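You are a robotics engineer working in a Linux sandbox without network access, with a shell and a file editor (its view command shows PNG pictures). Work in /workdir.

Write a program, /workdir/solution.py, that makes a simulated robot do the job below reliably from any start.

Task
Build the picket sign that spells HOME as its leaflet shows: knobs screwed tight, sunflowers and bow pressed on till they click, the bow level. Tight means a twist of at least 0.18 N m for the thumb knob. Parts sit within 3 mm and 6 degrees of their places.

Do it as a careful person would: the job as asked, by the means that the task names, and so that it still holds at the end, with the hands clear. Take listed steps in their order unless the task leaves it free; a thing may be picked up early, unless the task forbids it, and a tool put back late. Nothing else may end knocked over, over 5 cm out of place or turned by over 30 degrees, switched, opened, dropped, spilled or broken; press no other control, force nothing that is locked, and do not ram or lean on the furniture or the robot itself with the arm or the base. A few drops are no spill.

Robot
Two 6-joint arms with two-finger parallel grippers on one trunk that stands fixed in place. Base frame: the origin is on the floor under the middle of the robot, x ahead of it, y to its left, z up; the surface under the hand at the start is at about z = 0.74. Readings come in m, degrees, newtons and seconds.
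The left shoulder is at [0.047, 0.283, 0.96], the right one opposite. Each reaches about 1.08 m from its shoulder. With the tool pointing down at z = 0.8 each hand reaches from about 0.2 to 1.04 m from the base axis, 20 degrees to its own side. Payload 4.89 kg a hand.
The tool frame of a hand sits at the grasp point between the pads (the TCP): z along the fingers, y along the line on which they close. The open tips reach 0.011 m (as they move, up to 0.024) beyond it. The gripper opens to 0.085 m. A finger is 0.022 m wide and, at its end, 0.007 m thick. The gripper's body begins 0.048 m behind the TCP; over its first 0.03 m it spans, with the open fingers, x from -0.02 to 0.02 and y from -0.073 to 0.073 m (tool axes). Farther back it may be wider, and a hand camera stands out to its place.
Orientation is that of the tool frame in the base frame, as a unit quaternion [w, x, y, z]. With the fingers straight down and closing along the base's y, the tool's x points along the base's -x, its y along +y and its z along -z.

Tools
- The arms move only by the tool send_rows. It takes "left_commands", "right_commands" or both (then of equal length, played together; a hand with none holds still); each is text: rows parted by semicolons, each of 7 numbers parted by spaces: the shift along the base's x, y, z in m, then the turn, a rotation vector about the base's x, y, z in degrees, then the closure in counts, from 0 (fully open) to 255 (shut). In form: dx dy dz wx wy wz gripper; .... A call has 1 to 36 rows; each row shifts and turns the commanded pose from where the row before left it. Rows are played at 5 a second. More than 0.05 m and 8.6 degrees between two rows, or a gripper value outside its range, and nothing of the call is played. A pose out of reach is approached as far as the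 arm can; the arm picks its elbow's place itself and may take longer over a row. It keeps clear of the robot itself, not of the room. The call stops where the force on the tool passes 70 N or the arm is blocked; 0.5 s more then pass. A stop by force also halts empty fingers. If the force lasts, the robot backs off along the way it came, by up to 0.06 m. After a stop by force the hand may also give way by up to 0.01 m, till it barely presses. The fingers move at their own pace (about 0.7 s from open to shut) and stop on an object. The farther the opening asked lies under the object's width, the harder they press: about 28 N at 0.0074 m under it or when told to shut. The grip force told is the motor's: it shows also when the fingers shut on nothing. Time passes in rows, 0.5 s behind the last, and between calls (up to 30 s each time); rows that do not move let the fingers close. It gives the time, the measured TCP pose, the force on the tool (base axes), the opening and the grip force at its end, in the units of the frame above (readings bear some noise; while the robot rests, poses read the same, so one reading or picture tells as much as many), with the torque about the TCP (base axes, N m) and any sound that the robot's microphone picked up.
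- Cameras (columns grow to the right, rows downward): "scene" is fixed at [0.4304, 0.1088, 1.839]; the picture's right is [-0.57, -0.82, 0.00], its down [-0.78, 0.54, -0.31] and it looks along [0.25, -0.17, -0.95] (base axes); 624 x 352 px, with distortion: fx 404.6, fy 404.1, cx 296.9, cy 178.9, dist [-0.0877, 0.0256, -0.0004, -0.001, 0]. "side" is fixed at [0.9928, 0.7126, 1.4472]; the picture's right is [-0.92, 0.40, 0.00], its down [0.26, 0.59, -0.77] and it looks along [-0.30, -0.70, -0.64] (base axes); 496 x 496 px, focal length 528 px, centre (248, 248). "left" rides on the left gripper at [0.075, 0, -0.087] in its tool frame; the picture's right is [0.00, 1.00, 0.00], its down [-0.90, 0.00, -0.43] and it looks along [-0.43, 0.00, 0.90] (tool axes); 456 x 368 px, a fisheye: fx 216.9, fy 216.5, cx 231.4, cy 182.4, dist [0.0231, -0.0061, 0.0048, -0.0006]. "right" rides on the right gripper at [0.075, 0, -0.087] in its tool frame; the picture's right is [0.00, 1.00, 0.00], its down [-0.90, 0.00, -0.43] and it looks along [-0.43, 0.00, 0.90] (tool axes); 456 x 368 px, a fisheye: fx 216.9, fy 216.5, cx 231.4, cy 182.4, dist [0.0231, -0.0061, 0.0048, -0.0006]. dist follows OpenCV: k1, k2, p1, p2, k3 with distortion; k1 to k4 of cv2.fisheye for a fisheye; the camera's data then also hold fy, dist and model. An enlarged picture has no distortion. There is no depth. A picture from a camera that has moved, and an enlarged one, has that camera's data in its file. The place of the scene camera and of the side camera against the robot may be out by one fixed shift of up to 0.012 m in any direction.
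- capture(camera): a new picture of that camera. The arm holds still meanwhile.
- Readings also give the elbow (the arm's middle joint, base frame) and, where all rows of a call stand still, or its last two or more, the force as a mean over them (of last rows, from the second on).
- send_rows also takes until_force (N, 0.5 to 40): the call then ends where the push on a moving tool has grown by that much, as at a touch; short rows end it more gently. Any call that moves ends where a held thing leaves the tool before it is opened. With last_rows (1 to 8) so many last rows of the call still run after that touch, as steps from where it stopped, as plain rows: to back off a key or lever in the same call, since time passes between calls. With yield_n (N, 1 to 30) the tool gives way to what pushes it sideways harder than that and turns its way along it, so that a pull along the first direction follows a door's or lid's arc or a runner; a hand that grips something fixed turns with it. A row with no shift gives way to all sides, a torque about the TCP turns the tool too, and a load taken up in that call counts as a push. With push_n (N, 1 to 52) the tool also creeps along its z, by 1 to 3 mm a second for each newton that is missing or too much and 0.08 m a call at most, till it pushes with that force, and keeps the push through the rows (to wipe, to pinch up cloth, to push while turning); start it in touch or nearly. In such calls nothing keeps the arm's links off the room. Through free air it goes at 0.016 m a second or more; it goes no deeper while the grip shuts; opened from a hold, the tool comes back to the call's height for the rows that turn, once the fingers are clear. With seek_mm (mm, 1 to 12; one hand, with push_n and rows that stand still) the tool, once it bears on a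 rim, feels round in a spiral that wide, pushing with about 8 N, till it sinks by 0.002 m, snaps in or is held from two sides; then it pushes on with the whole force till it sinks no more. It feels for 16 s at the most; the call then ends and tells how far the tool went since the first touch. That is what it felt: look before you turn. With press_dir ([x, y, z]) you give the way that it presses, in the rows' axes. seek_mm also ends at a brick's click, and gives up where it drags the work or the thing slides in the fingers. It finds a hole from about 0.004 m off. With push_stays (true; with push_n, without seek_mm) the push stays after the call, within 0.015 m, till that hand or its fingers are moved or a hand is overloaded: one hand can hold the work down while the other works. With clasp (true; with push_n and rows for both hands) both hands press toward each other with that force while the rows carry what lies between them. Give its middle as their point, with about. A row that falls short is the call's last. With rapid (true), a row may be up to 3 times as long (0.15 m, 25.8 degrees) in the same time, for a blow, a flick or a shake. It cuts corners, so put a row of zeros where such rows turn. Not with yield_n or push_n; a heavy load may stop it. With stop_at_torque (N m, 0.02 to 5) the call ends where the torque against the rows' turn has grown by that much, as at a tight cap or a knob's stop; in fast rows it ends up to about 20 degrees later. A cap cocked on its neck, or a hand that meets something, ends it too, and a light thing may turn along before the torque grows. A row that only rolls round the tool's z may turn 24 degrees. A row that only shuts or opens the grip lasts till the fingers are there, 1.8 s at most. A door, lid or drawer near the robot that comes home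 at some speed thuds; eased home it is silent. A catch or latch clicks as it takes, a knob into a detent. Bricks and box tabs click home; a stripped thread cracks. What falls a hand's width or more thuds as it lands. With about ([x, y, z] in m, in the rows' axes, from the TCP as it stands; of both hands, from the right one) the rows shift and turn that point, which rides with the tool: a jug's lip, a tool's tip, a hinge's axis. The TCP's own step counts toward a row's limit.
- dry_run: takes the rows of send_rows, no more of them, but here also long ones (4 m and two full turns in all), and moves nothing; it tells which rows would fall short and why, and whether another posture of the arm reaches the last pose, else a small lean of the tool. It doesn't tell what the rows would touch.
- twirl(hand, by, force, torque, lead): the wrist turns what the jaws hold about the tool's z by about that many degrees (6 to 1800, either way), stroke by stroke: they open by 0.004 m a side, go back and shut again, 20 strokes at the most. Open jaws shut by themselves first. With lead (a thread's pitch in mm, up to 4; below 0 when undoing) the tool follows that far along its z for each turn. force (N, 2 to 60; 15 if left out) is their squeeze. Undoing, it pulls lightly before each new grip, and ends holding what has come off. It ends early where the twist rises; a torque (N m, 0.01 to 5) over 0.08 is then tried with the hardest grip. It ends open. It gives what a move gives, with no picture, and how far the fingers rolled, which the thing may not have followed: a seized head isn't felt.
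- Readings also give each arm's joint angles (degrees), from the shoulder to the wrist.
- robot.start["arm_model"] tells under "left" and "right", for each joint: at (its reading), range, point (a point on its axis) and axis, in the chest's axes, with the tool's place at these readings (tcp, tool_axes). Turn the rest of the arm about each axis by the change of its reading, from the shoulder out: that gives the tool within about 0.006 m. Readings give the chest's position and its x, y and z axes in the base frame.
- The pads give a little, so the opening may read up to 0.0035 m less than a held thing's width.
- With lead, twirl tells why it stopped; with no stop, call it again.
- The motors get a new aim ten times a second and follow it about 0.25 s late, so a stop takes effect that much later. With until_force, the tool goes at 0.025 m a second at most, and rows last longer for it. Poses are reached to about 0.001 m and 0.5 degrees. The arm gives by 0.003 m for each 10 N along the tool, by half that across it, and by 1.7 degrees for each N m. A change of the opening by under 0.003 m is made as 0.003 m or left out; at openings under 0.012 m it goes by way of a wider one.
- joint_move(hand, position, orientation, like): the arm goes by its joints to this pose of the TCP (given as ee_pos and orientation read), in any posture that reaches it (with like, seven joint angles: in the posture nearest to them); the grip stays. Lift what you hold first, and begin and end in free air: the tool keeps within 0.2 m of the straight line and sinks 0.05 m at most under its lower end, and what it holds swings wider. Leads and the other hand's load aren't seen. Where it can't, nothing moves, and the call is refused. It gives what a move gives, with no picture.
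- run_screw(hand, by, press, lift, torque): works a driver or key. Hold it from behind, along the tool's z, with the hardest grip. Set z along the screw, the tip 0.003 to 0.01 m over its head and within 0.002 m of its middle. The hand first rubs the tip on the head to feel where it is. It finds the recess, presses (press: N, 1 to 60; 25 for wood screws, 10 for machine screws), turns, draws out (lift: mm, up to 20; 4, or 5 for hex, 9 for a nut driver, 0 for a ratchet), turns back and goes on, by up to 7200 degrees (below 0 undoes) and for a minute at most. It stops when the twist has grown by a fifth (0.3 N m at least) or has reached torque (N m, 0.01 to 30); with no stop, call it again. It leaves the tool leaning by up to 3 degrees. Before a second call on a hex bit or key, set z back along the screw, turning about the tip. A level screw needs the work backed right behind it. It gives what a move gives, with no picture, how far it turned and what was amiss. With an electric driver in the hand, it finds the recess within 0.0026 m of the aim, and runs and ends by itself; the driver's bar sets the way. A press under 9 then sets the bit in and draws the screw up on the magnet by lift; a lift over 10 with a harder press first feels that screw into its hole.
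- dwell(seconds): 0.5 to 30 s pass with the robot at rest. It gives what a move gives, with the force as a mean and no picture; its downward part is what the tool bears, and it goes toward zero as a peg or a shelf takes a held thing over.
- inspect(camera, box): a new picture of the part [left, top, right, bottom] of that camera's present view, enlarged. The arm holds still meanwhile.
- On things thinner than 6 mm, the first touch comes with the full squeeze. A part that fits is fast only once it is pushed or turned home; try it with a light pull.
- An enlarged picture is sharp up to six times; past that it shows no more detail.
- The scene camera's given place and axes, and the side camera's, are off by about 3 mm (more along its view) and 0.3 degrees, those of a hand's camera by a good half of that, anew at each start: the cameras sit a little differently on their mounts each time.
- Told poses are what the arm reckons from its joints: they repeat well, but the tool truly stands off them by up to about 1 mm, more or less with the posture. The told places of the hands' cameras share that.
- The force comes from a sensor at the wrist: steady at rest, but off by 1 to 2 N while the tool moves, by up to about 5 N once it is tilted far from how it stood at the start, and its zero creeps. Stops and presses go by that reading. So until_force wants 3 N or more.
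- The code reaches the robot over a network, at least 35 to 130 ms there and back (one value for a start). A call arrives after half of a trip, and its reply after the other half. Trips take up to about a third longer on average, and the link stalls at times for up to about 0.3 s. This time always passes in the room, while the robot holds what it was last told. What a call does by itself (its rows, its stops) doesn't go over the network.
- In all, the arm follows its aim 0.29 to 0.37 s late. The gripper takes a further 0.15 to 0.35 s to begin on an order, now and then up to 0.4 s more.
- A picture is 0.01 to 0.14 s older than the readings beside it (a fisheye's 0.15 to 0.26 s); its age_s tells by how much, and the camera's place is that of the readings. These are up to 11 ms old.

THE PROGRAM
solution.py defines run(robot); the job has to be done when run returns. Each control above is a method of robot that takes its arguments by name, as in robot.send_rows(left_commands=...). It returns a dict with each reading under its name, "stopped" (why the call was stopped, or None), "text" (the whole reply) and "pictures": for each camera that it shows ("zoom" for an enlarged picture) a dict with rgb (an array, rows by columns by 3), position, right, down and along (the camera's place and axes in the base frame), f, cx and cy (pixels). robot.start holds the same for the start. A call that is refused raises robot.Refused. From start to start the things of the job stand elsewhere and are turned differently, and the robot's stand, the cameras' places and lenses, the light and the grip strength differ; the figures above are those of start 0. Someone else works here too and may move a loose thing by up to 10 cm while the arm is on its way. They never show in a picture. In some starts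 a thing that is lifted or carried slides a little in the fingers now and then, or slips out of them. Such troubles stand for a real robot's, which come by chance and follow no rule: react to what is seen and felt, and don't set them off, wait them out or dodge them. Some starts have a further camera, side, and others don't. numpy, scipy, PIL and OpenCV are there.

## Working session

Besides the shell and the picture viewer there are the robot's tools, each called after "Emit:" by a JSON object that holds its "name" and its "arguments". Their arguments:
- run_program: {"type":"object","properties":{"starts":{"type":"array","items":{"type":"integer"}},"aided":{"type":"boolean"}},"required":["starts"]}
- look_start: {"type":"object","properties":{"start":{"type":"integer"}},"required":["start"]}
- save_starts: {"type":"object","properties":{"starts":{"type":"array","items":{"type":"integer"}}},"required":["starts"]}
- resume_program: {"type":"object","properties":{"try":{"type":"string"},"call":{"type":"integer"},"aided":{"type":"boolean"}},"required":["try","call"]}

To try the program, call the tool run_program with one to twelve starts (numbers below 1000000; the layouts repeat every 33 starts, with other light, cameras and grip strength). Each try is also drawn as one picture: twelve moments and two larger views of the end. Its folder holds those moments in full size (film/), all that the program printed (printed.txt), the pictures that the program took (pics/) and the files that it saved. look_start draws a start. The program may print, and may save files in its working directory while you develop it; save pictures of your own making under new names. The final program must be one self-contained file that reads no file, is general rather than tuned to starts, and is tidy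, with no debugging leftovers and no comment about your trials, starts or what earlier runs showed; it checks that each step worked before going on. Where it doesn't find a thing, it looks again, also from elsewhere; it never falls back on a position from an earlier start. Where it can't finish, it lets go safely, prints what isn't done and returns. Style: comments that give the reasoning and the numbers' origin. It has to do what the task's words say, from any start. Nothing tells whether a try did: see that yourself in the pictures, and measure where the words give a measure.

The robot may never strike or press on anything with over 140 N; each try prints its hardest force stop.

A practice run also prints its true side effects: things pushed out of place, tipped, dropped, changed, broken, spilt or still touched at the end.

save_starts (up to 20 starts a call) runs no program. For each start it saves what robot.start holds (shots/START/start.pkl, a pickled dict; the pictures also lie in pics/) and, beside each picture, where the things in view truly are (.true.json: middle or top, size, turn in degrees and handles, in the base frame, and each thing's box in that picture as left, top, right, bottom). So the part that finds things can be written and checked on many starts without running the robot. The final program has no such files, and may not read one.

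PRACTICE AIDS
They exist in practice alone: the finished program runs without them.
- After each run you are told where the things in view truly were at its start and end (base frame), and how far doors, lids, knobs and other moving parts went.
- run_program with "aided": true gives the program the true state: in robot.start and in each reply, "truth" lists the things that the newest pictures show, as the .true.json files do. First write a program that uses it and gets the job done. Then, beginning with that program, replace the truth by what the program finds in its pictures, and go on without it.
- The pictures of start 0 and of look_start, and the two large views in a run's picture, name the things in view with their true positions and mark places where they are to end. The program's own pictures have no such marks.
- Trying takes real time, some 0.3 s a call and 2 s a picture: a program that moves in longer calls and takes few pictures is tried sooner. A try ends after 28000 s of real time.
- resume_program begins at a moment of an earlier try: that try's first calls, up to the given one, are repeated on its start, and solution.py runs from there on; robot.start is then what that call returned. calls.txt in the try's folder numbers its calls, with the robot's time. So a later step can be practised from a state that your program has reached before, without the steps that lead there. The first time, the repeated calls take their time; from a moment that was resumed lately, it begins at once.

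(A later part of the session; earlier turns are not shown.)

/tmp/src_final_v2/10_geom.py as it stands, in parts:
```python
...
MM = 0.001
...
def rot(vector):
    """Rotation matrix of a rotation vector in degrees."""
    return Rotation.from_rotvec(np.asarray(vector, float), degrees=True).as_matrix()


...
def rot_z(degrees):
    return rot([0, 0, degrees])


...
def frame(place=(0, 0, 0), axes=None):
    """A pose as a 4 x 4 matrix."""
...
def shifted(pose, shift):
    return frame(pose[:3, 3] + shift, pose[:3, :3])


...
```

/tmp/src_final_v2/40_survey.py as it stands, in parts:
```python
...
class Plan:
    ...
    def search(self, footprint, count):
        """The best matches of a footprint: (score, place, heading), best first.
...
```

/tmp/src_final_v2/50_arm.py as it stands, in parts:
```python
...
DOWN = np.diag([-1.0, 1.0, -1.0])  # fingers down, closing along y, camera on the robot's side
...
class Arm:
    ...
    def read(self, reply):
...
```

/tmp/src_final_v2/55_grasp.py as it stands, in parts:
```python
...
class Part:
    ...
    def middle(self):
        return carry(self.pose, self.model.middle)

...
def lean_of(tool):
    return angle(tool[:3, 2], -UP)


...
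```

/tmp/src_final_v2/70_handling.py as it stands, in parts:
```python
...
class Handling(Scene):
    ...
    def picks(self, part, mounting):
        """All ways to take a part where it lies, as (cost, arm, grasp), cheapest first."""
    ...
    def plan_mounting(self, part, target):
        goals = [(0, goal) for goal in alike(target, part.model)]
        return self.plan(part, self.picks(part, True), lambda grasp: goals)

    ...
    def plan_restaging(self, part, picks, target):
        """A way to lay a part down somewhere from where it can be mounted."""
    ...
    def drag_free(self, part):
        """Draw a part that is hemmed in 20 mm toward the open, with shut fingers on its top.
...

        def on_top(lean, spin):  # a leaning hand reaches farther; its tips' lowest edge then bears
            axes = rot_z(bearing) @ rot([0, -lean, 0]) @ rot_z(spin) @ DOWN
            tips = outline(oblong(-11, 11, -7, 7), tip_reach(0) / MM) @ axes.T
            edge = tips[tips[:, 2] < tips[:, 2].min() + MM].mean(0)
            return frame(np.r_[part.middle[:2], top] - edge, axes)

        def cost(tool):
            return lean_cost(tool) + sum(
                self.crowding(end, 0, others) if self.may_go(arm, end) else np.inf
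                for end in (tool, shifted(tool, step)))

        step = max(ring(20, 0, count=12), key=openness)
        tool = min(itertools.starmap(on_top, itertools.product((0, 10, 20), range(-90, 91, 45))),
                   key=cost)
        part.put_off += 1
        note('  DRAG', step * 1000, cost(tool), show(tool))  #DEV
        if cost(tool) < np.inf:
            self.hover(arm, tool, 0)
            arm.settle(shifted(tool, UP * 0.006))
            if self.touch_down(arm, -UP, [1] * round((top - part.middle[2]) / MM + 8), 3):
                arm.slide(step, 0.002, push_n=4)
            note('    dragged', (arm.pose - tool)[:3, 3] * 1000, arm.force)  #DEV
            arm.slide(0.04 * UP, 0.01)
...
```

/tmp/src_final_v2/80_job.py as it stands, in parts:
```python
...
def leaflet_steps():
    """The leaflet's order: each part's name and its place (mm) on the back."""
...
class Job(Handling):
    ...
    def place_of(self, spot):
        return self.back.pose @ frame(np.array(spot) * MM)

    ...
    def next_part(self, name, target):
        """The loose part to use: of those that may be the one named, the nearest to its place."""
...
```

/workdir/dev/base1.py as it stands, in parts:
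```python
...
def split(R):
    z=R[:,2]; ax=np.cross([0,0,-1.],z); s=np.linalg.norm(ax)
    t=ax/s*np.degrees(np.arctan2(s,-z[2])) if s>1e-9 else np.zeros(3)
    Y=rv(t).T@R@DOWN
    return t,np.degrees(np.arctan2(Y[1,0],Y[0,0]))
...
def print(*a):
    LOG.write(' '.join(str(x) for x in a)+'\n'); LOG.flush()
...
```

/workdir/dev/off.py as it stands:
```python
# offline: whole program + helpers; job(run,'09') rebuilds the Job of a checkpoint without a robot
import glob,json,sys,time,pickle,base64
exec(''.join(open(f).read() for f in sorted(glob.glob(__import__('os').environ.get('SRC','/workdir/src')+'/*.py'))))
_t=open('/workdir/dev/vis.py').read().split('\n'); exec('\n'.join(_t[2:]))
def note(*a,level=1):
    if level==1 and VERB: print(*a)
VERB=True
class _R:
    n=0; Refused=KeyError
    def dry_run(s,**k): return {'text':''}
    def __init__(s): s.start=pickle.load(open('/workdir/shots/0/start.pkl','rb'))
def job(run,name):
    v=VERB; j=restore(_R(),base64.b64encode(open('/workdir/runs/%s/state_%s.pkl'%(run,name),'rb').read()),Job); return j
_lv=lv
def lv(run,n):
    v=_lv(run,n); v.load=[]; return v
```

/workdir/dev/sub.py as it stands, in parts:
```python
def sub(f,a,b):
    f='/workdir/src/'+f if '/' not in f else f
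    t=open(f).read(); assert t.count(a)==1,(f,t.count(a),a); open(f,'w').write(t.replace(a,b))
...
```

Emit:
{"name": "run_program", "arguments": {"starts": [64,65,86,87,88,89,90,91,92,93,94,95]}}

```text
start 64: the program ran to its end; ended at 1867 s after 928 calls; force stops 0; side effects: none; picture: runs/064_start64/film.png
truly, at the start (base frame, m): sign back middle [0.65, 0.01, 0.769], turned -90.0 degrees; white picket middle [0.596, 0.395, 0.765], turned -90.0 degrees; green picket middle [0.596, 0.31, 0.765], turned -90.0 degrees; white picket middle [0.595, -0.29, 0.765], turned -90.0 degrees; green picket middle [0.595, -0.375, 0.765], turned -90.0 degrees; cross rail middle [0.496, 0.011, 0.761], turned -90.0 degrees; cross rail middle [0.799, 0.01, 0.761], turned -90.0 degrees; letter h plaque middle [0.769, 0.31, 0.757], turned -90.0 degrees; wreath plaque middle [0.788, 0.39, 0.765], turned -178.0 degrees; letter m plaque middle [0.963, -0.289, 0.748], turned 58.0 degrees; letter e plaque middle [0.801, -0.191, 0.757], turned -12.0 degrees; thumb knob middle [0.481, 0.247, 0.758], turned -66.0 degrees; sunflower button middle [0.544, 0.206, 0.759], turned 6.0 degrees; thumb knob middle [0.485, 0.189, 0.758], turned -72.0 degrees; sunflower button middle [0.704, 0.22, 0.759], turned -90.0 degrees; thumb knob middle [0.468, -0.176, 0.758], turned 156.0 degrees
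truly, at the end (base frame, m): sign back middle [0.648, 0.012, 0.769], turned -90.0 degrees; white picket middle [0.647, 0.111, 0.771], turned -91.0 degrees; green picket middle [0.647, 0.045, 0.771], turned -90.0 degrees; white picket middle [0.647, -0.021, 0.771], turned -90.0 degrees; green picket middle [0.646, -0.086, 0.771], turned -90.0 degrees; cross rail middle [0.573, 0.012, 0.776], turned -90.0 degrees; cross rail middle [0.697, 0.012, 0.776], turned -90.0 degrees; letter h plaque middle [0.636, 0.111, 0.78], turned -91.0 degrees; wreath plaque middle [0.635, 0.045, 0.788], turned -90.0 degrees; letter m plaque middle [0.635, -0.021, 0.78], turned -90.0 degrees; letter e plaque middle [0.634, -0.087, 0.78], turned -90.0 degrees; thumb knob middle [0.573, 0.112, 0.79], turned -91.0 degrees; sunflower button middle [0.573, 0.046, 0.792], turned 8.0 degrees; thumb knob middle [0.697, 0.111, 0.79], turned -100.0 degrees; sunflower button middle [0.697, 0.045, 0.792], turned -90.0 degrees; thumb knob middle [0.572, -0.086, 0.79], turned 129.0 degrees
The sign is finished.

start 65: the program ran to its end; ended at 1763 s after 838 calls; force stops 0; side effects: none; picture: runs/064_start65/film.png
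truly, at the start (base frame, m): sign back middle [0.7, 0.035, 0.769], turned -90.0 degrees; white picket middle [0.646, 0.42, 0.765], turned -90.0 degrees; green picket middle [0.646, 0.335, 0.765], turned -90.0 degrees; white picket middle [0.67, -0.258, 0.763], turned -92.0 degrees; green picket middle [0.658, -0.373, 0.762], turned 106.0 degrees; cross rail middle [0.547, 0.035, 0.761], turned -90.0 degrees; cross rail middle [0.85, 0.035, 0.761], turned -90.0 degrees; letter h plaque middle [0.853, 0.338, 0.757], turned -84.0 degrees; wreath plaque middle [0.851, 0.421, 0.765], turned 84.0 degrees; letter m plaque middle [0.835, -0.388, 0.757], turned 26.0 degrees; letter e plaque middle [0.891, -0.299, 0.754], turned 119.0 degrees; thumb knob middle [0.525, 0.263, 0.758], turned 144.0 degrees; sunflower button middle [0.69, 0.245, 0.759], turned -90.0 degrees; thumb knob middle [0.635, 0.248, 0.758], turned -23.0 degrees; sunflower button middle [0.755, 0.245, 0.759], turned -90.0 degrees; thumb knob middle [0.525, -0.258, 0.758], turned -180.0 degrees
truly, at the end (base frame, m): sign back middle [0.7, 0.035, 0.769], turned -90.0 degrees; white picket middle [0.698, 0.134, 0.771], turned -90.0 degrees; green picket middle [0.698, 0.068, 0.771], turned -90.0 degrees; white picket middle [0.698, 0.002, 0.771], turned -90.0 degrees; green picket middle [0.698, -0.063, 0.771], turned -90.0 degrees; cross rail middle [0.625, 0.035, 0.776], turned -90.0 degrees; cross rail middle [0.748, 0.035, 0.776], turned -90.0 degrees; letter h plaque middle [0.686, 0.134, 0.78], turned -90.0 degrees; wreath plaque middle [0.686, 0.067, 0.788], turned -90.0 degrees; letter m plaque middle [0.687, 0.002, 0.78], turned -90.0 degrees; letter e plaque middle [0.687, -0.064, 0.78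], turned -90.0 degrees; thumb knob middle [0.624, 0.134, 0.79], turned 120.0 degrees; sunflower button middle [0.624, 0.068, 0.792], turned -90.0 degrees; thumb knob middle [0.748, 0.134, 0.79], turned -44.0 degrees; sunflower button middle [0.748, 0.068, 0.792], turned -90.0 degrees; thumb knob middle [0.624, -0.064, 0.79], turned 160.0 degrees
The sign is finished.

start 86: the program ran to its end; ended at 1843 s after 816 calls; force stops 0; side effects: none; picture: runs/064_start86/film.png
truly, at the start (base frame, m): sign back middle [0.647, -0.075, 0.769], turned -90.0 degrees; white picket middle [0.592, 0.31, 0.765], turned -90.0 degrees; green picket middle [0.592, 0.225, 0.765], turned -90.0 degrees; white picket middle [0.593, -0.375, 0.765], turned -90.0 degrees; green picket middle [0.571, -0.484, 0.765], turned -78.0 degrees; cross rail middle [0.493, -0.075, 0.761], turned -90.0 degrees; cross rail middle [0.796, -0.074, 0.761], turned -90.0 degrees; letter h plaque middle [0.755, 0.243, 0.757], turned -102.0 degrees; wreath plaque middle [0.766, 0.311, 0.765], turned -90.0 degrees; letter m plaque middle [0.943, -0.431, 0.748], turned -165.0 degrees; letter e plaque middle [0.804, -0.39, 0.757], turned -6.0 degrees; thumb knob middle [0.517, 0.112, 0.758], turned 155.0 degrees; sunflower button middle [0.636, 0.135, 0.759], turned -90.0 degrees; thumb knob middle [0.571, 0.135, 0.758], turned -90.0 degrees; sunflower button middle [0.701, 0.135, 0.759], turned -90.0 degrees; thumb knob middle [0.503, -0.32, 0.758], turned 176.0 degrees
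truly, at the end (base frame, m): sign back middle [0.646, -0.073, 0.769], turned -91.0 degrees; white picket middle [0.645, 0.026, 0.771], turned -91.0 degrees; green picket middle [0.644, -0.041, 0.771], turned -91.0 degrees; white picket middle [0.643, -0.106, 0.771], turned -91.0 degrees; green picket middle [0.642, -0.172, 0.771], turned -91.0 degrees; cross rail middle [0.571, -0.073, 0.776], turned -91.0 degrees; cross rail middle [0.694, -0.074, 0.776], turned -91.0 degrees; letter h plaque middle [0.633, 0.025, 0.78], turned -91.0 degrees; wreath plaque middle [0.632, -0.041, 0.788], turned -91.0 degrees; letter m plaque middle [0.632, -0.106, 0.78], turned -91.0 degrees; letter e plaque middle [0.63, -0.172, 0.78], turned -91.0 degrees; thumb knob middle [0.571, 0.027, 0.79], turned 130.0 degrees; sunflower button middle [0.571, -0.039, 0.792], turned -91.0 degrees; thumb knob middle [0.695, 0.025, 0.79], turned -115.0 degrees; sunflower button middle [0.695, -0.041, 0.792], turned -91.0 degrees; thumb knob middle [0.569, -0.171, 0.79], turned 158.0 degrees
The sign is finished.

start 87: the program ran to its end; ended at 1766 s after 803 calls; force stops 0; side effects: none; picture: runs/064_start87/film.png
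truly, at the start (base frame, m): sign back middle [0.7, 0.035, 0.769], turned -90.0 degrees; white picket middle [0.646, 0.42, 0.765], turned -90.0 degrees; green picket middle [0.646, 0.335, 0.765], turned -90.0 degrees; white picket middle [0.646, -0.265, 0.765], turned -90.0 degrees; green picket middle [0.646, -0.35, 0.765], turned -90.0 degrees; cross rail middle [0.547, 0.035, 0.761], turned -90.0 degrees; cross rail middle [0.85, 0.035, 0.761], turned -90.0 degrees; letter h plaque middle [0.812, 0.312, 0.757], turned 70.0 degrees; wreath plaque middle [0.82, 0.42, 0.765], turned -90.0 degrees; letter m plaque middle [0.847, -0.206, 0.757], turned -165.0 degrees; letter e plaque middle [0.973, -0.252, 0.748], turned 135.0 degrees; thumb knob middle [0.545, 0.274, 0.758], turned -31.0 degrees; sunflower button middle [0.69, 0.245, 0.759], turned -90.0 degrees; thumb knob middle [0.607, 0.276, 0.758], turned -127.0 degrees; sunflower button middle [0.755, 0.245, 0.759], turned -90.0 degrees; thumb knob middle [0.523, -0.152, 0.758], turned 122.0 degrees
truly, at the end (base frame, m): sign back middle [0.699, 0.036, 0.769], turned -90.0 degrees; white picket middle [0.698, 0.135, 0.771], turned -91.0 degrees; green picket middle [0.698, 0.069, 0.771], turned -90.0 degrees; white picket middle [0.698, 0.003, 0.771], turned -90.0 degrees; green picket middle [0.697, -0.063, 0.771], turned -90.0 degrees; cross rail middle [0.624, 0.037, 0.776], turned -90.0 degrees; cross rail middle [0.748, 0.037, 0.776], turned -90.0 degrees; letter h plaque middle [0.687, 0.136, 0.78], turned 89.0 degrees; wreath plaque middle [0.687, 0.068, 0.788], turned -90.0 degrees; letter m plaque middle [0.686, 0.004, 0.78], turned -90.0 degrees; letter e plaque middle [0.685, -0.063,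 0.78], turned -90.0 degrees; thumb knob middle [0.625, 0.136, 0.79], turned -57.0 degrees; sunflower button middle [0.624, 0.07, 0.792], turned -90.0 degrees; thumb knob middle [0.749, 0.135, 0.79], turned -146.0 degrees; sunflower button middle [0.748, 0.069, 0.792], turned -90.0 degrees; thumb knob middle [0.623, -0.062, 0.79], turned 100.0 degrees
The sign is finished.

start 88: the program ran to its end; ended at 1876 s after 835 calls; force stops 0; side effects: none; picture: runs/064_start88/film.png
truly, at the start (base frame, m): sign back middle [0.658, 0.07, 0.769], turned -92.0 degrees; white picket middle [0.595, 0.434, 0.765], turned -90.0 degrees; green picket middle [0.595, 0.349, 0.765], turned -90.0 degrees; white picket middle [0.594, -0.251, 0.765], turned -90.0 degrees; green picket middle [0.594, -0.336, 0.765], turned -90.0 degrees; cross rail middle [0.495, 0.049, 0.761], turned -90.0 degrees; cross rail middle [0.798, 0.048, 0.761], turned -90.0 degrees; letter h plaque middle [0.81, 0.335, 0.757], turned 31.0 degrees; wreath plaque middle [0.798, 0.422, 0.765], turned -73.0 degrees; letter m plaque middle [0.787, -0.171, 0.757], turned 25.0 degrees; letter e plaque middle [0.939, -0.276, 0.748], turned -111.0 degrees; thumb knob middle [0.475, 0.25, 0.758], turned 101.0 degrees; sunflower button middle [0.648, 0.268, 0.759], turned 174.0 degrees; thumb knob middle [0.573, 0.259, 0.758], turned -90.0 degrees; sunflower button middle [0.703, 0.258, 0.759], turned -90.0 degrees; thumb knob middle [0.523, -0.118, 0.758], turned 84.0 degrees
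truly, at the end (base frame, m): sign back middle [0.656, 0.072, 0.769], turned -93.0 degrees; white picket middle [0.66, 0.17, 0.771], turned -93.0 degrees; green picket middle [0.656, 0.105, 0.771], turned -93.0 degrees; white picket middle [0.653, 0.038, 0.771], turned -93.0 degrees; green picket middle [0.651, -0.027, 0.771], turned -93.0 degrees; cross rail middle [0.581, 0.075, 0.776], turned -93.0 degrees; cross rail middle [0.705, 0.069, 0.776], turned -93.0 degrees; letter h plaque middle [0.649, 0.171, 0.78], turned 87.0 degrees; wreath plaque middle [0.646, 0.105, 0.788], turned -93.0 degrees; letter m plaque middle [0.642, 0.039, 0.78], turned -93.0 degrees; letter e plaque middle [0.639, -0.026, 0.78], turned -93.0 degrees; thumb knob middle [0.586, 0.174, 0.79], turned 70.0 degrees; sunflower button middle [0.583, 0.108, 0.792], turned 170.0 degrees; thumb knob middle [0.71, 0.168, 0.79], turned -117.0 degrees; sunflower button middle [0.706, 0.102, 0.792], turned -100.0 degrees; thumb knob middle [0.7, -0.029, 0.79], turned 56.0 degrees
The sign is finished.

start 89: the program ran to its end; ended at 1826 s after 804 calls; force stops 0; side effects: none; picture: runs/064_start89/film.png
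truly, at the start (base frame, m): sign back middle [0.65, -0.015, 0.769], turned -90.0 degrees; white picket middle [0.582, 0.377, 0.765], turned -95.0 degrees; green picket middle [0.596, 0.285, 0.765], turned -90.0 degrees; white picket middle [0.596, -0.315, 0.765], turned -90.0 degrees; green picket middle [0.596, -0.4, 0.765], turned -90.0 degrees; cross rail middle [0.497, -0.015, 0.761], turned -90.0 degrees; cross rail middle [0.8, -0.015, 0.761], turned -90.0 degrees; letter h plaque middle [0.77, 0.285, 0.757], turned -90.0 degrees; wreath plaque middle [0.77, 0.37, 0.765], turned -90.0 degrees; letter m plaque middle [0.807, -0.294, 0.757], turned -119.0 degrees; letter e plaque middle [0.96, -0.353, 0.748], turned -112.0 degrees; thumb knob middle [0.5, 0.177, 0.758], turned -55.0 degrees; sunflower button middle [0.64, 0.195, 0.759], turned -90.0 degrees; thumb knob middle [0.584, 0.169, 0.758], turned 147.0 degrees; sunflower button middle [0.705, 0.195, 0.759], turned -90.0 degrees; thumb knob middle [0.486, -0.186, 0.758], turned -120.0 degrees
truly, at the end (base frame, m): sign back middle [0.648, -0.015, 0.769], turned -90.0 degrees; white picket middle [0.647, 0.085, 0.771], turned -90.0 degrees; green picket middle [0.647, 0.019, 0.771], turned -90.0 degrees; white picket middle [0.646, -0.047, 0.771], turned -90.0 degrees; green picket middle [0.646, -0.113, 0.771], turned -90.0 degrees; cross rail middle [0.573, -0.014, 0.776], turned -90.0 degrees; cross rail middle [0.697, -0.014, 0.776], turned -90.0 degrees; letter h plaque middle [0.635, 0.084, 0.78], turned -90.0 degrees; wreath plaque middle [0.635, 0.018, 0.788], turned -90.0 degrees; letter m plaque middle [0.634, -0.047, 0.78], turned -90.0 degrees; letter e plaque middle [0.634, -0.114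, 0.78], turned -90.0 degrees; thumb knob middle [0.573, 0.085, 0.79], turned -80.0 degrees; sunflower button middle [0.573, 0.019, 0.792], turned -90.0 degrees; thumb knob middle [0.697, 0.084, 0.79], turned 126.0 degrees; sunflower button middle [0.697, 0.018, 0.792], turned -91.0 degrees; thumb knob middle [0.572, -0.113, 0.79], turned -146.0 degrees
The sign is finished.

start 90: the program ran to its end; ended at 1762 s after 798 calls; force stops 0; side effects: none; picture: runs/064_start90/film.png
truly, at the start (base frame, m): sign back middle [0.65, -0.015, 0.769], turned -90.0 degrees; white picket middle [0.596, 0.37, 0.765], turned -90.0 degrees; green picket middle [0.596, 0.285, 0.765], turned -90.0 degrees; white picket middle [0.597, -0.315, 0.765], turned -90.0 degrees; green picket middle [0.597, -0.4, 0.765], turned -90.0 degrees; cross rail middle [0.497, -0.015, 0.761], turned -90.0 degrees; cross rail middle [0.8, -0.015, 0.761], turned -90.0 degrees; letter h plaque middle [0.794, 0.267, 0.757], turned 135.0 degrees; wreath plaque middle [0.77, 0.37, 0.765], turned -90.0 degrees; letter m plaque middle [0.77, -0.4, 0.757], turned -90.0 degrees; letter e plaque middle [0.823, -0.32, 0.757], turned -51.0 degrees; thumb knob middle [0.49, 0.222, 0.758], turned 177.0 degrees; sunflower button middle [0.64, 0.195, 0.759], turned -90.0 degrees; thumb knob middle [0.556, 0.165, 0.758], turned 43.0 degrees; sunflower button middle [0.705, 0.195, 0.759], turned -90.0 degrees; thumb knob middle [0.484, -0.228, 0.758], turned -63.0 degrees
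truly, at the end (base frame, m): sign back middle [0.65, -0.014, 0.769], turned -90.0 degrees; white picket middle [0.649, 0.085, 0.771], turned -90.0 degrees; green picket middle [0.648, 0.018, 0.771], turned -90.0 degrees; white picket middle [0.648, -0.048, 0.771], turned -90.0 degrees; green picket middle [0.647, -0.113, 0.771], turned -90.0 degrees; cross rail middle [0.574, -0.013, 0.776], turned -90.0 degrees; cross rail middle [0.699, -0.015, 0.776], turned -90.0 degrees; letter h plaque middle [0.637, 0.085, 0.78], turned 90.0 degrees; wreath plaque middle [0.637, 0.019, 0.788], turned -90.0 degrees; letter m plaque middle [0.636, -0.048, 0.78], turned -90.0 degrees; letter e plaque middle [0.636, -0.114, 0.78], turned -90.0 degrees; thumb knob middle [0.575, 0.085, 0.79], turned 167.0 degrees; sunflower button middle [0.575, 0.019, 0.792], turned -90.0 degrees; thumb knob middle [0.699, 0.085, 0.79], turned 15.0 degrees; sunflower button middle [0.699, 0.019, 0.792], turned -91.0 degrees; thumb knob middle [0.574, -0.113, 0.79], turned -90.0 degrees
The sign is finished.

start 91: the program ran to its end; ended at 1828 s after 852 calls; force stops 0; side effects: none; picture: runs/064_start91/film.png
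truly, at the start (base frame, m): sign back middle [0.75, -0.015, 0.769], turned -90.0 degrees; white picket middle [0.696, 0.37, 0.765], turned -90.0 degrees; green picket middle [0.696, 0.285, 0.765], turned -90.0 degrees; white picket middle [0.697, -0.315, 0.765], turned -90.0 degrees; green picket middle [0.74, -0.432, 0.762], turned -101.0 degrees; cross rail middle [0.597, -0.015, 0.761], turned -90.0 degrees; cross rail middle [0.9, -0.015, 0.761], turned -90.0 degrees; letter h plaque middle [0.87, 0.285, 0.757], turned -90.0 degrees; wreath plaque middle [0.933, 0.367, 0.763], turned -83.0 degrees; letter m plaque middle [0.924, -0.292, 0.757], turned 140.0 degrees; letter e plaque middle [0.946, -0.39, 0.754], turned 108.0 degrees; thumb knob middle [0.577, 0.175, 0.758], turned 42.0 degrees; sunflower button middle [0.753, 0.171, 0.759], turned -8.0 degrees; thumb knob middle [0.658, 0.175, 0.758], turned -78.0 degrees; sunflower button middle [0.805, 0.195, 0.759], turned -90.0 degrees; thumb knob middle [0.609, -0.181, 0.758], turned -60.0 degrees
truly, at the end (base frame, m): sign back middle [0.749, -0.012, 0.769], turned -90.0 degrees; white picket middle [0.748, 0.087, 0.771], turned -90.0 degrees; green picket middle [0.748, 0.021, 0.771], turned -90.0 degrees; white picket middle [0.748, -0.045, 0.771], turned -90.0 degrees; green picket middle [0.748, -0.111, 0.771], turned -90.0 degrees; cross rail middle [0.674, -0.012, 0.776], turned -90.0 degrees; cross rail middle [0.798, -0.012, 0.776], turned -90.0 degrees; letter h plaque middle [0.736, 0.087, 0.78], turned -90.0 degrees; wreath plaque middle [0.736, 0.021, 0.788], turned -89.0 degrees; letter m plaque middle [0.737, -0.044, 0.78], turned -90.0 degrees; letter e plaque middle [0.737,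 -0.111, 0.78], turned -90.0 degrees; thumb knob middle [0.673, 0.087, 0.79], turned 14.0 degrees; sunflower button middle [0.798, 0.021, 0.792], turned -9.0 degrees; thumb knob middle [0.797, 0.087, 0.79], turned -101.0 degrees; sunflower button middle [0.674, 0.021, 0.792], turned -90.0 degrees; thumb knob middle [0.674, -0.111, 0.79], turned -88.0 degrees
The sign is finished.

start 92: the program ran to its end; ended at 1880 s after 949 calls; force stops 0; side effects: none; picture: runs/064_start92/film.png
truly, at the start (base frame, m): sign back middle [0.7, 0.035, 0.769], turned -90.0 degrees; white picket middle [0.647, 0.42, 0.765], turned -90.0 degrees; green picket middle [0.67, 0.335, 0.763], turned 97.0 degrees; white picket middle [0.647, -0.265, 0.765], turned -90.0 degrees; green picket middle [0.702, -0.396, 0.76], turned -66.0 degrees; cross rail middle [0.547, 0.035, 0.761], turned -90.0 degrees; cross rail middle [0.85, 0.035, 0.761], turned -90.0 degrees; letter h plaque middle [0.832, 0.348, 0.757], turned -91.0 degrees; wreath plaque middle [0.82, 0.42, 0.765], turned -90.0 degrees; letter m plaque middle [0.941, -0.277, 0.748], turned 114.0 degrees; letter e plaque middle [0.851, -0.16, 0.757], turned -62.0 degrees; thumb knob middle [0.571, 0.235, 0.758], turned 34.0 degrees; sunflower button middle [0.701, 0.232, 0.759], turned 82.0 degrees; thumb knob middle [0.625, 0.245, 0.758], turned -90.0 degrees; sunflower button middle [0.755, 0.245, 0.759], turned -90.0 degrees; thumb knob middle [0.548, -0.143, 0.758], turned 11.0 degrees
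truly, at the end (base frame, m): sign back middle [0.699, 0.037, 0.769], turned -90.0 degrees; white picket middle [0.698, 0.135, 0.771], turned -90.0 degrees; green picket middle [0.697, 0.07, 0.771], turned -90.0 degrees; white picket middle [0.697, 0.004, 0.771], turned -90.0 degrees; green picket middle [0.697, -0.062, 0.771], turned -90.0 degrees; cross rail middle [0.624, 0.037, 0.776], turned -90.0 degrees; cross rail middle [0.747, 0.036, 0.776], turned -90.0 degrees; letter h plaque middle [0.686, 0.135, 0.78], turned -90.0 degrees; wreath plaque middle [0.685, 0.069, 0.788], turned -90.0 degrees; letter m plaque middle [0.685, 0.004, 0.78], turned -90.0 degrees; letter e plaque middle [0.685, -0.062, 0.78], turned -90.0 degrees; thumb knob middle [0.624, 0.136, 0.79], turned 9.0 degrees; sunflower button middle [0.747, 0.069, 0.792], turned 80.0 degrees; thumb knob middle [0.748, 0.135, 0.79], turned -105.0 degrees; sunflower button middle [0.623, 0.07, 0.792], turned -91.0 degrees; thumb knob middle [0.623, -0.062, 0.79], turned -12.0 degrees
The sign is finished.

start 93: the program ran to its end; ended at 1835 s after 887 calls; force stops 0; side effects: none; picture: runs/064_start93/film.png
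truly, at the start (base frame, m): sign back middle [0.7, 0.036, 0.769], turned -90.0 degrees; white picket middle [0.648, 0.421, 0.765], turned -90.0 degrees; green picket middle [0.647, 0.336, 0.765], turned -90.0 degrees; white picket middle [0.644, -0.264, 0.765], turned -90.0 degrees; green picket middle [0.644, -0.349, 0.765], turned -90.0 degrees; cross rail middle [0.546, 0.037, 0.761], turned -90.0 degrees; cross rail middle [0.849, 0.035, 0.761], turned -90.0 degrees; letter h plaque middle [0.821, 0.335, 0.757], turned -90.0 degrees; wreath plaque middle [0.821, 0.42, 0.765], turned -90.0 degrees; letter m plaque middle [0.84, -0.387, 0.757], turned 103.0 degrees; letter e plaque middle [0.885, -0.223, 0.755], turned 102.0 degrees; thumb knob middle [0.507, 0.26, 0.753], turned 110.0 degrees; sunflower button middle [0.69, 0.246, 0.759], turned -90.0 degrees; thumb knob middle [0.602, 0.262, 0.758], turned 0.0 degrees; sunflower button middle [0.752, 0.234, 0.759], turned 55.0 degrees; thumb knob middle [0.586, -0.183, 0.758], turned -138.0 degrees
truly, at the end (base frame, m): sign back middle [0.698, 0.036, 0.769], turned -90.0 degrees; white picket middle [0.697, 0.135, 0.771], turned -90.0 degrees; green picket middle [0.696, 0.069, 0.771], turned -90.0 degrees; white picket middle [0.696, 0.003, 0.771], turned -91.0 degrees; green picket middle [0.696, -0.062, 0.771], turned -91.0 degrees; cross rail middle [0.623, 0.037, 0.776], turned -90.0 degrees; cross rail middle [0.747, 0.035, 0.776], turned -90.0 degrees; letter h plaque middle [0.685, 0.134, 0.78], turned -91.0 degrees; wreath plaque middle [0.684, 0.069, 0.788], turned -90.0 degrees; letter m plaque middle [0.685, 0.003, 0.78], turned -91.0 degrees; letter e plaque middle [0.685, -0.063,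 0.78], turned -91.0 degrees; thumb knob middle [0.623, 0.136, 0.79], turned 132.0 degrees; sunflower button middle [0.623, 0.07, 0.792], turned -90.0 degrees; thumb knob middle [0.747, 0.135, 0.79], turned -18.0 degrees; sunflower button middle [0.747, 0.069, 0.792], turned 54.0 degrees; thumb knob middle [0.746, -0.063, 0.79], turned -158.0 degrees
The sign is finished.

start 94: the program ran to its end; ended at 1930 s after 888 calls; force stops 0; side effects: none; picture: runs/064_start94/film.png
truly, at the start (base frame, m): sign back middle [0.65, 0.035, 0.769], turned -90.0 degrees; white picket middle [0.588, 0.415, 0.765], turned 92.0 degrees; green picket middle [0.597, 0.335, 0.765], turned -90.0 degrees; white picket middle [0.597, -0.265, 0.765], turned -90.0 degrees; green picket middle [0.561, -0.399, 0.757], turned -49.0 degrees; cross rail middle [0.497, 0.035, 0.761], turned -90.0 degrees; cross rail middle [0.8, 0.035, 0.761], turned -90.0 degrees; letter h plaque middle [0.808, 0.343, 0.757], turned 136.0 degrees; wreath plaque middle [0.77, 0.42, 0.765], turned -90.0 degrees; letter m plaque middle [0.754, -0.374, 0.757], turned 65.0 degrees; letter e plaque middle [0.966, -0.23, 0.748], turned -133.0 degrees; thumb knob middle [0.491, 0.203, 0.758], turned -39.0 degrees; sunflower button middle [0.64, 0.245, 0.759], turned -90.0 degrees; thumb knob middle [0.588, 0.255, 0.758], turned -84.0 degrees; sunflower button middle [0.705, 0.245, 0.759], turned -90.0 degrees; thumb knob middle [0.456, -0.176, 0.753], turned -108.0 degrees
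truly, at the end (base frame, m): sign back middle [0.649, 0.036, 0.769], turned -90.0 degrees; white picket middle [0.646, 0.135, 0.771], turned -90.0 degrees; green picket middle [0.647, 0.068, 0.771], turned -90.0 degrees; white picket middle [0.647, 0.003, 0.771], turned -91.0 degrees; green picket middle [0.647, -0.064, 0.771], turned -90.0 degrees; cross rail middle [0.574, 0.036, 0.776], turned -90.0 degrees; cross rail middle [0.697, 0.035, 0.776], turned -90.0 degrees; letter h plaque middle [0.635, 0.135, 0.78], turned 90.0 degrees; wreath plaque middle [0.635, 0.069, 0.788], turned -90.0 degrees; letter m plaque middle [0.636, 0.003, 0.78], turned -91.0 degrees; letter e plaque middle [0.635, -0.064, 0.78], turned -90.0 degrees; thumb knob middle [0.574, 0.135, 0.79], turned -62.0 degrees; sunflower button middle [0.573, 0.069, 0.792], turned -90.0 degrees; thumb knob middle [0.698, 0.135, 0.79], turned -103.0 degrees; sunflower button middle [0.697, 0.069, 0.792], turned -89.0 degrees; thumb knob middle [0.573, -0.063, 0.79], turned -150.0 degrees
The sign is finished.

start 95: the program ran to its end; ended at 1892 s after 863 calls; force stops 0; side effects: none; picture: runs/064_start95/film.png
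truly, at the start (base frame, m): sign back middle [0.8, -0.115, 0.769], turned -90.0 degrees; white picket middle [0.747, 0.27, 0.765], turned -90.0 degrees; green picket middle [0.747, 0.185, 0.765], turned -90.0 degrees; white picket middle [0.747, -0.415, 0.765], turned -90.0 degrees; green picket middle [0.747, -0.5, 0.765], turned -90.0 degrees; cross rail middle [0.647, -0.115, 0.761], turned -90.0 degrees; cross rail middle [0.95, -0.115, 0.761], turned -90.0 degrees; letter h plaque middle [0.941, 0.182, 0.757], turned 110.0 degrees; wreath plaque middle [0.92, 0.27, 0.765], turned -90.0 degrees; letter m plaque middle [0.929, -0.316, 0.757], turned -127.0 degrees; letter e plaque middle [0.974, -0.491, 0.757], turned 165.0 degrees; thumb knob middle [0.604, 0.119, 0.753], turned 40.0 degrees; sunflower button middle [0.801, 0.071, 0.759], turned 17.0 degrees; thumb knob middle [0.668, 0.106, 0.758], turned -151.0 degrees; sunflower button middle [0.855, 0.095, 0.759], turned -90.0 degrees; thumb knob middle [0.633, -0.355, 0.758], turned 144.0 degrees
truly, at the end (base frame, m): sign back middle [0.798, -0.111, 0.769], turned -89.0 degrees; white picket middle [0.795, -0.012, 0.771], turned -89.0 degrees; green picket middle [0.796, -0.078, 0.771], turned -90.0 degrees; white picket middle [0.796, -0.144, 0.771], turned -89.0 degrees; green picket middle [0.797, -0.21, 0.771], turned -89.0 degrees; cross rail middle [0.722, -0.112, 0.776], turned -89.0 degrees; cross rail middle [0.846, -0.111, 0.776], turned -89.0 degrees; letter h plaque middle [0.783, -0.012, 0.78], turned 91.0 degrees; wreath plaque middle [0.784, -0.078, 0.788], turned -90.0 degrees; letter m plaque middle [0.785, -0.144, 0.78], turned -89.0 degrees; letter e plaque middle [0.786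, -0.21, 0.78], turned -89.0 degrees; thumb knob middle [0.721, -0.013, 0.79], turned 41.0 degrees; sunflower button middle [0.846, -0.077, 0.792], turned -43.0 degrees; thumb knob middle [0.845, -0.011, 0.79], turned -174.0 degrees; sunflower button middle [0.722, -0.079, 0.792], turned -90.0 degrees; thumb knob middle [0.723, -0.211, 0.79], turned 119.0 degrees
The sign is finished.
```

```bash
cd /workdir; pgrep -f mc.py; awk '{print $1, ($1=="FAIL"?$2:"")}' /tmp/mc.txt | sed 's/ 0[56].*//' | sort | uniq -c; grep -v "^ok" /tmp/mc.txt | grep FAIL | cut -c1-150 | head -50
```

```text
      8 FAIL
     69 FAIL nodrag0
     10 dragged1 
      2 dragged2 
      1 dragged3 
      1 dragged4 
   3881 ok 
FAIL nodrag0 050_start206 bow [1068.82  204.25  740.  ] tilt 0.00 head 130.40 cost inf leaf [ 56. 317.]
FAIL nodrag0 051_start216 E [1124.79 -383.31  740.  ] tilt 0.00 head 121.99 cost inf leaf [  52. -268.]
FAIL 063_start32 rail [884.13  17.9  740.  ] tilt 0.00 head 0.40 cost inf leaf [-68. -27.]
FAIL nodrag0 050_start202 E [1077.95 -246.3   740.  ] tilt 0.00 head -24.85 cost inf leaf [ 148. -343.]
FAIL nodrag0 050_start206 bow [1058.75  159.9   740.  ] tilt 0.00 head 139.72 cost inf leaf [ 43. 273.]
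FAIL nodrag0 063_start59 bow [1046.39  328.32  740.  ] tilt 0.00 head 98.53 cost inf leaf [ 79. 265.]
FAIL nodrag0 051_start216 M [1078.44 -401.75  740.  ] tilt 0.00 head -130.95 cost inf leaf [   2. -273.]
FAIL nodrag0 051_start216 E [1110.9  -454.78  740.  ] tilt 0.00 head -149.40 cost inf leaf [  19. -333.]
FAIL nodrag0 050_start202 M [1104.83 -181.84  740.  ] tilt 0.00 head 148.32 cost inf leaf [ 168. -276.]
FAIL nodrag0 063_start59 bow [1063.74  338.4   740.  ] tilt 0.00 head 93.63 cost inf leaf [ 95. 277.]
FAIL 051_start233 rail [938.67 -49.71 740.  ] tilt 0.00 head 0.20 cost inf leaf [-64.  44.]
FAIL nodrag0 050_start206 bow [1077.34  213.19  740.  ] tilt 0.00 head 138.11 cost inf leaf [ 65. 325.]
FAIL 050_start206 bow [996.13 117.64 740.  ] tilt 0.00 head 139.64 cost inf leaf [-22. 234.]
FAIL 063_start54 rail [892.08 104.84 740.  ] tilt 0.00 head 1.20 cost inf leaf [-64.  69.]
FAIL nodrag0 051_start217 bow [1008.47  159.91  740.  ] tilt 0.00 head 104.19 cost inf leaf [ 47. 233.]
FAIL nodrag0 051_start215 bow [1034.86  268.57  740.  ] tilt 0.00 head 114.77 cost inf leaf [ 87. 266.]
FAIL nodrag0 050_start206 bow [1074.81  195.14  740.  ] tilt 0.00 head 130.97 cost inf leaf [ 61. 307.]
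FAIL nodrag0 050_start206 bow [1101.12  168.01  740.  ] tilt 0.00 head 134.27 cost inf leaf [ 86. 278.]
FAIL 051_start217 rail [ 886.19 -122.31  740.  ] tilt 0.00 head 0.21 cost inf leaf [-52. -58.]
FAIL nodrag0 050_start202 E [1047.68 -175.61  740.  ] tilt 0.00 head -122.90 cost inf leaf [ 111. -275.]
FAIL nodrag0 050_start202 M [1058.88 -217.73  740.  ] tilt 0.00 head 59.88 cost inf leaf [ 126. -316.]
FAIL nodrag0 051_start233 bow [1069.02  169.74  740.  ] tilt 0.00 head 96.38 cost inf leaf [ 83. 253.]
FAIL nodrag0 051_start216 E [1093.39 -442.65  740.  ] tilt 0.00 head 35.17 cost inf leaf [   6. -317.]
FAIL nodrag0 050_start206 bow [1115.64  181.83  740.  ] tilt 0.00 head 144.77 cost inf leaf [101. 291.]
FAIL nodrag0 050_start200 bow [1065.23  179.65  740.  ] tilt 0.00 head 77.69 cost inf leaf [ 78. 266.]
FAIL nodrag0 063_start59 bow [1075.89  338.43  740.  ] tilt 0.00 head 91.70 cost inf leaf [107. 278.]
FAIL nodrag0 063_start62 bow [996.48  28.48 740.  ] tilt 0.00 head 22.12 cost inf leaf [-89. 183.]
FAIL nodrag0 050_start202 M [1070.55 -177.69  740.  ] tilt 0.00 head -32.53 cost inf leaf [ 134. -275.]
FAIL nodrag0 050_start206 bow [1065.04  186.37  740.  ] tilt 0.00 head 135.46 cost inf leaf [ 51. 299.]
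FAIL nodrag0 050_start202 E [1091.07 -189.3   740.  ] tilt 0.00 head 155.10 cost inf leaf [ 155. -285.]
FAIL nodrag0 050_start202 E [1055.89 -174.5   740.  ] tilt 0.00 head -106.61 cost inf leaf [ 119. -273.]
FAIL nodrag0 051_start216 E [1115.76 -402.58  740.  ] tilt 0.00 head -140.90 cost inf leaf [  38. -284.]
FAIL nodrag0 063_start60 bow [975.7  308.43 740.  ] tilt 0.00 head 130.78 cost inf leaf [ 60. 252.]
FAIL nodrag0 063_start62 rail [1017.76  -91.19  740.  ] tilt 0.00 head -7.39 cost inf leaf [-48.  69.]
FAIL nodrag0 051_start233 bow [1034.64  170.1   740.  ] tilt 0.00 head 81.64 cost inf leaf [ 49. 256.]
FAIL nodrag0 051_start216 E [1123.27 -442.04  740.  ] tilt 0.00 head 128.74 cost inf leaf [  35. -324.]
FAIL nodrag0 050_start206 bow [1090.15  137.99  740.  ] tilt 0.00 head 138.45 cost inf leaf [ 73. 249.]
FAIL nodrag0 050_start200 bow [1022.36  154.26  740.  ] tilt 0.00 head 78.72 cost inf leaf [ 33. 244.]
FAIL nodrag0 050_start202 E [1059.79 -160.48  740.  ] tilt 0.00 head -26.25 cost inf leaf [ 121. -259.]
FAIL nodrag0 051_start233 bow [1104.26  187.99  740.  ] tilt 0.00 head 95.48 cost inf leaf [120. 268.]
FAIL nodrag0 050_start200 bow [1055.69  150.09  740.  ] tilt 0.00 head 76.41 cost inf leaf [ 66. 237.]
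FAIL nodrag0 063_start59 bow [986.38 304.57 740.  ] tilt 0.00 head 90.25 cost inf leaf [ 22. 235.]
FAIL nodrag0 050_start202 E [1081.6  -217.05  740.  ] tilt 0.00 head -118.65 cost inf leaf [ 149. -313.]
FAIL nodrag0 050_start202 E [1037.06 -179.87  740.  ] tilt 0.00 head 162.39 cost inf leaf [ 101. -281.]
FAIL nodrag0 050_start202 E [1105.05 -245.62  740.  ] tilt 0.00 head 67.40 cost inf leaf [ 175. -339.]
FAIL nodrag0 051_start216 M [1089.93 -468.15  740.  ] tilt 0.00 head 123.72 cost inf leaf [  -4. -340.]
FAIL nodrag0 050_start202 E [1049.66 -175.35  740.  ] tilt 0.00 head 153.28 cost inf leaf [ 113. -275.]
FAIL nodrag0 051_start233 bow [1076.05  202.85  740.  ] tilt 0.00 head 90.43 cost inf leaf [ 93. 285.]
FAIL nodrag0 063_start59 bow [1063.3   290.43  740.  ] tilt 0.00 head 83.39 cost inf leaf [100. 229.]
FAIL 050_start200 rail [946.38 -40.76 740.  ] tilt 0.00 head -1.85 cost inf leaf [-58.  56.]
```

```bash
cd /workdir; python3 - <<'E'
exec(open('/workdir/dev/sub.py').read())
sub('70_handling.py',"""        def on_top(lean, spin):  # a leaning hand reaches farther; its tips' lowest edge then bears
            axes = rot_z(bearing) @ rot([0, -lean, 0]) @ rot_z(spin) @ DOWN
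""","""        def on_top(way, lean, spin):  # a hand leans to reach farther or to pass the leaflet
            axes = rot_z(bearing + way) @ rot([0, -lean, 0]) @ rot_z(spin) @ DOWN
""")
sub('70_handling.py',"""            edge = tips[tips[:, 2] < tips[:, 2].min() + MM].mean(0)
            return frame(np.r_[part.middle[:2], top] - edge, axes)
""","""            lowest = tips[tips[:, 2] < tips[:, 2].min() + MM].mean(0)
            return frame(np.r_[part.middle[:2], top] - lowest, axes)
""")
sub('70_handling.py',"""        tool = min(itertools.starmap(on_top, itertools.product((0, 10, 20), range(-90, 91, 45))),
                   key=cost)
""","""        angles = itertools.product((0, -30, 30, -60, 60), range(0, 41, 10), (0, -45, 45, -90, 90))
        tool = min(itertools.starmap(on_top, angles), key=cost)
""")
E
cat > /tmp/mc2.py <<'E'
exec(open('/workdir/dev/off.py').read())
VERB=False
import re
class Hov(Exception): pass
def hov(*a): raise Hov
L=[l for l in open('/tmp/mc.txt') if l.startswith('FAIL')][int(sys.argv[1])::2]
for l in L:
    m=re.search(r'(0\d\d_start\d+) (\w+(?: picket)?) \[(.*?)\] tilt \S+ head (\S+)',l); run,name=m[1],m[2]
    step={'bow':18,'E':17,'M':16,'wreath':15,'H':14,'rail':4}.get(name)
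    if step is None: print('skip',l); continue
    j=job(run,'%02d'%step); _,spot=leaflet_steps()[step]; target=j.place_of(spot)
    part=j.next_part(name,target); part.name=name
    part.pose=frame(np.array(m[3].split(),float)/1000,rot_z(float(m[4]))); j.hover=hov; res='FAIL'; leans=[]; t0=time.time()
    for k in range(6):
        c=j.plan_mounting(part,target).cost
        if c==np.inf: c=j.plan_restaging(part,j.picks(part,False),target).cost
        if c<np.inf: res='dragged%d'%k; break
        try: j.drag_free(part); res='FAIL_nodrag%d'%k; break
        except Hov:
            f=sys.exc_info()[2].tb_next.tb_frame.f_locals; part.pose=shifted(part.pose,0.7*f['step']); leans.append(round(lean_of(f['tool'])))
    print(res,run,name,m[3],leans,'%.1f s'%(time.time()-t0),flush=True)
E
export OMP_NUM_THREADS=1; python3 /tmp/mc2.py 0 > /tmp/m0.txt 2>&1 & python3 /tmp/mc2.py 1 > /tmp/m1.txt 2>&1; wait; cat /tmp/m0.txt /tmp/m1.txt | awk '{print $1}' | sort | uniq -c; cat /tmp/m0.txt /tmp/m1.txt | grep FAIL | cut -c1-120; grep dragged /tmp/m0.txt | head -12
```

```text
     10 FAIL
     17 FAIL_nodrag0
     20 dragged1
     15 dragged2
      8 dragged3
      3 dragged4
      4 dragged5
FAIL 063_start32 rail 884.13  17.9  740.   [10, 10, 10, 0, 0, 0] 20.1 s
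FAIL_nodrag0 050_start202 M 1104.83 -181.84  740.   [] 9.6 s
FAIL 051_start233 rail 938.67 -49.71 740.   [20, 20, 20, 20, 10, 10] 8.0 s
FAIL 050_start206 bow 996.13 117.64 740.   [20, 20, 10, 10, 10, 0] 11.8 s
FAIL_nodrag0 051_start217 bow 1008.47  159.91  740.   [] 1.4 s
FAIL 051_start217 rail  886.19 -122.31  740.   [0, 10, 0, 10, 0, 10] 23.7 s
FAIL 063_start62 bow 996.48  28.48 740.   [30, 30, 20, 20, 20, 10] 10.4 s
FAIL_nodrag0 050_start206 bow 1090.15  137.99  740.   [] 0.5 s
FAIL_nodrag0 050_start200 bow 1055.69  150.09  740.   [] 0.8 s
FAIL_nodrag0 063_start59 bow 1063.3   290.43  740.   [] 1.1 s
FAIL_nodrag0 063_start62 rail 1020.51 -111.1   740.   [] 1.1 s
FAIL_nodrag0 050_start202 E 1104.85 -175.19  740.   [] 6.2 s
FAIL_nodrag0 050_start200 bow 1104.43  205.37  740.   [] 0.7 s
FAIL_nodrag0 051_start216 E 1124.79 -383.31  740.   [] 5.0 s
FAIL 063_start54 rail 892.08 104.84 740.   [0, 10, 10, 10, 10, 0] 29.1 s
FAIL_nodrag0 050_start206 bow 1101.12  168.01  740.   [] 0.7 s
FAIL_nodrag0 050_start206 bow 1115.64  181.83  740.   [] 0.7 s
FAIL 063_start59 bow 1075.89  338.43  740.   [30, 30, 20, 20, 20, 10] 8.0 s
FAIL_nodrag0 063_start62 rail 1017.76  -91.19  740.   [] 1.1 s
FAIL_nodrag0 051_start216 E 1123.27 -442.04  740.   [] 4.7 s
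FAIL_nodrag0 051_start233 bow 1104.26  187.99  740.   [] 0.7 s
FAIL 050_start200 rail 946.38 -40.76 740.   [20, 20, 20, 20, 10, 10] 6.0 s
FAIL_nodrag0 063_start59 bow 985.2  302.46 740.   [] 1.4 s
FAIL 063_start53 rail 835.49 -49.98 740.   [0, 10, 0, 0, 10, 0] 23.7 s
FAIL 051_start234 rail 892.06 -88.05 740.   [0, 10, 0, 10, 10, 10] 12.6 s
FAIL_nodrag0 050_start206 bow 1103.42  181.54  740.   [] 0.5 s
FAIL_nodrag0 050_start206 bow 1118.28  206.27  740.   [] 0.6 s
dragged2 050_start206 bow 1068.82  204.25  740.   [30, 30] 2.0 s
dragged1 050_start206 bow 1058.75  159.9   740.   [30] 1.2 s
dragged2 051_start216 M 1078.44 -401.75  740.   [30, 30] 20.2 s
dragged2 050_start206 bow 1074.81  195.14  740.   [40, 30] 2.1 s
dragged1 050_start202 M 1058.88 -217.73  740.   [30] 19.2 s
dragged1 051_start216 E 1093.39 -442.65  740.   [30] 9.7 s
dragged1 050_start200 bow 1065.23  179.65  740.   [30] 1.6 s
dragged1 050_start206 bow 1065.04  186.37  740.   [30] 1.1 s
dragged3 050_start202 E 1055.89 -174.5   740.   [30, 30, 20] 24.5 s
dragged1 063_start60 bow 975.7  308.43 740.   [20] 4.5 s
dragged1 051_start233 bow 1034.64  170.1   740.   [30] 1.6 s
dragged3 050_start202 E 1059.79 -160.48  740.   [40, 30, 30] 26.0 s
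```

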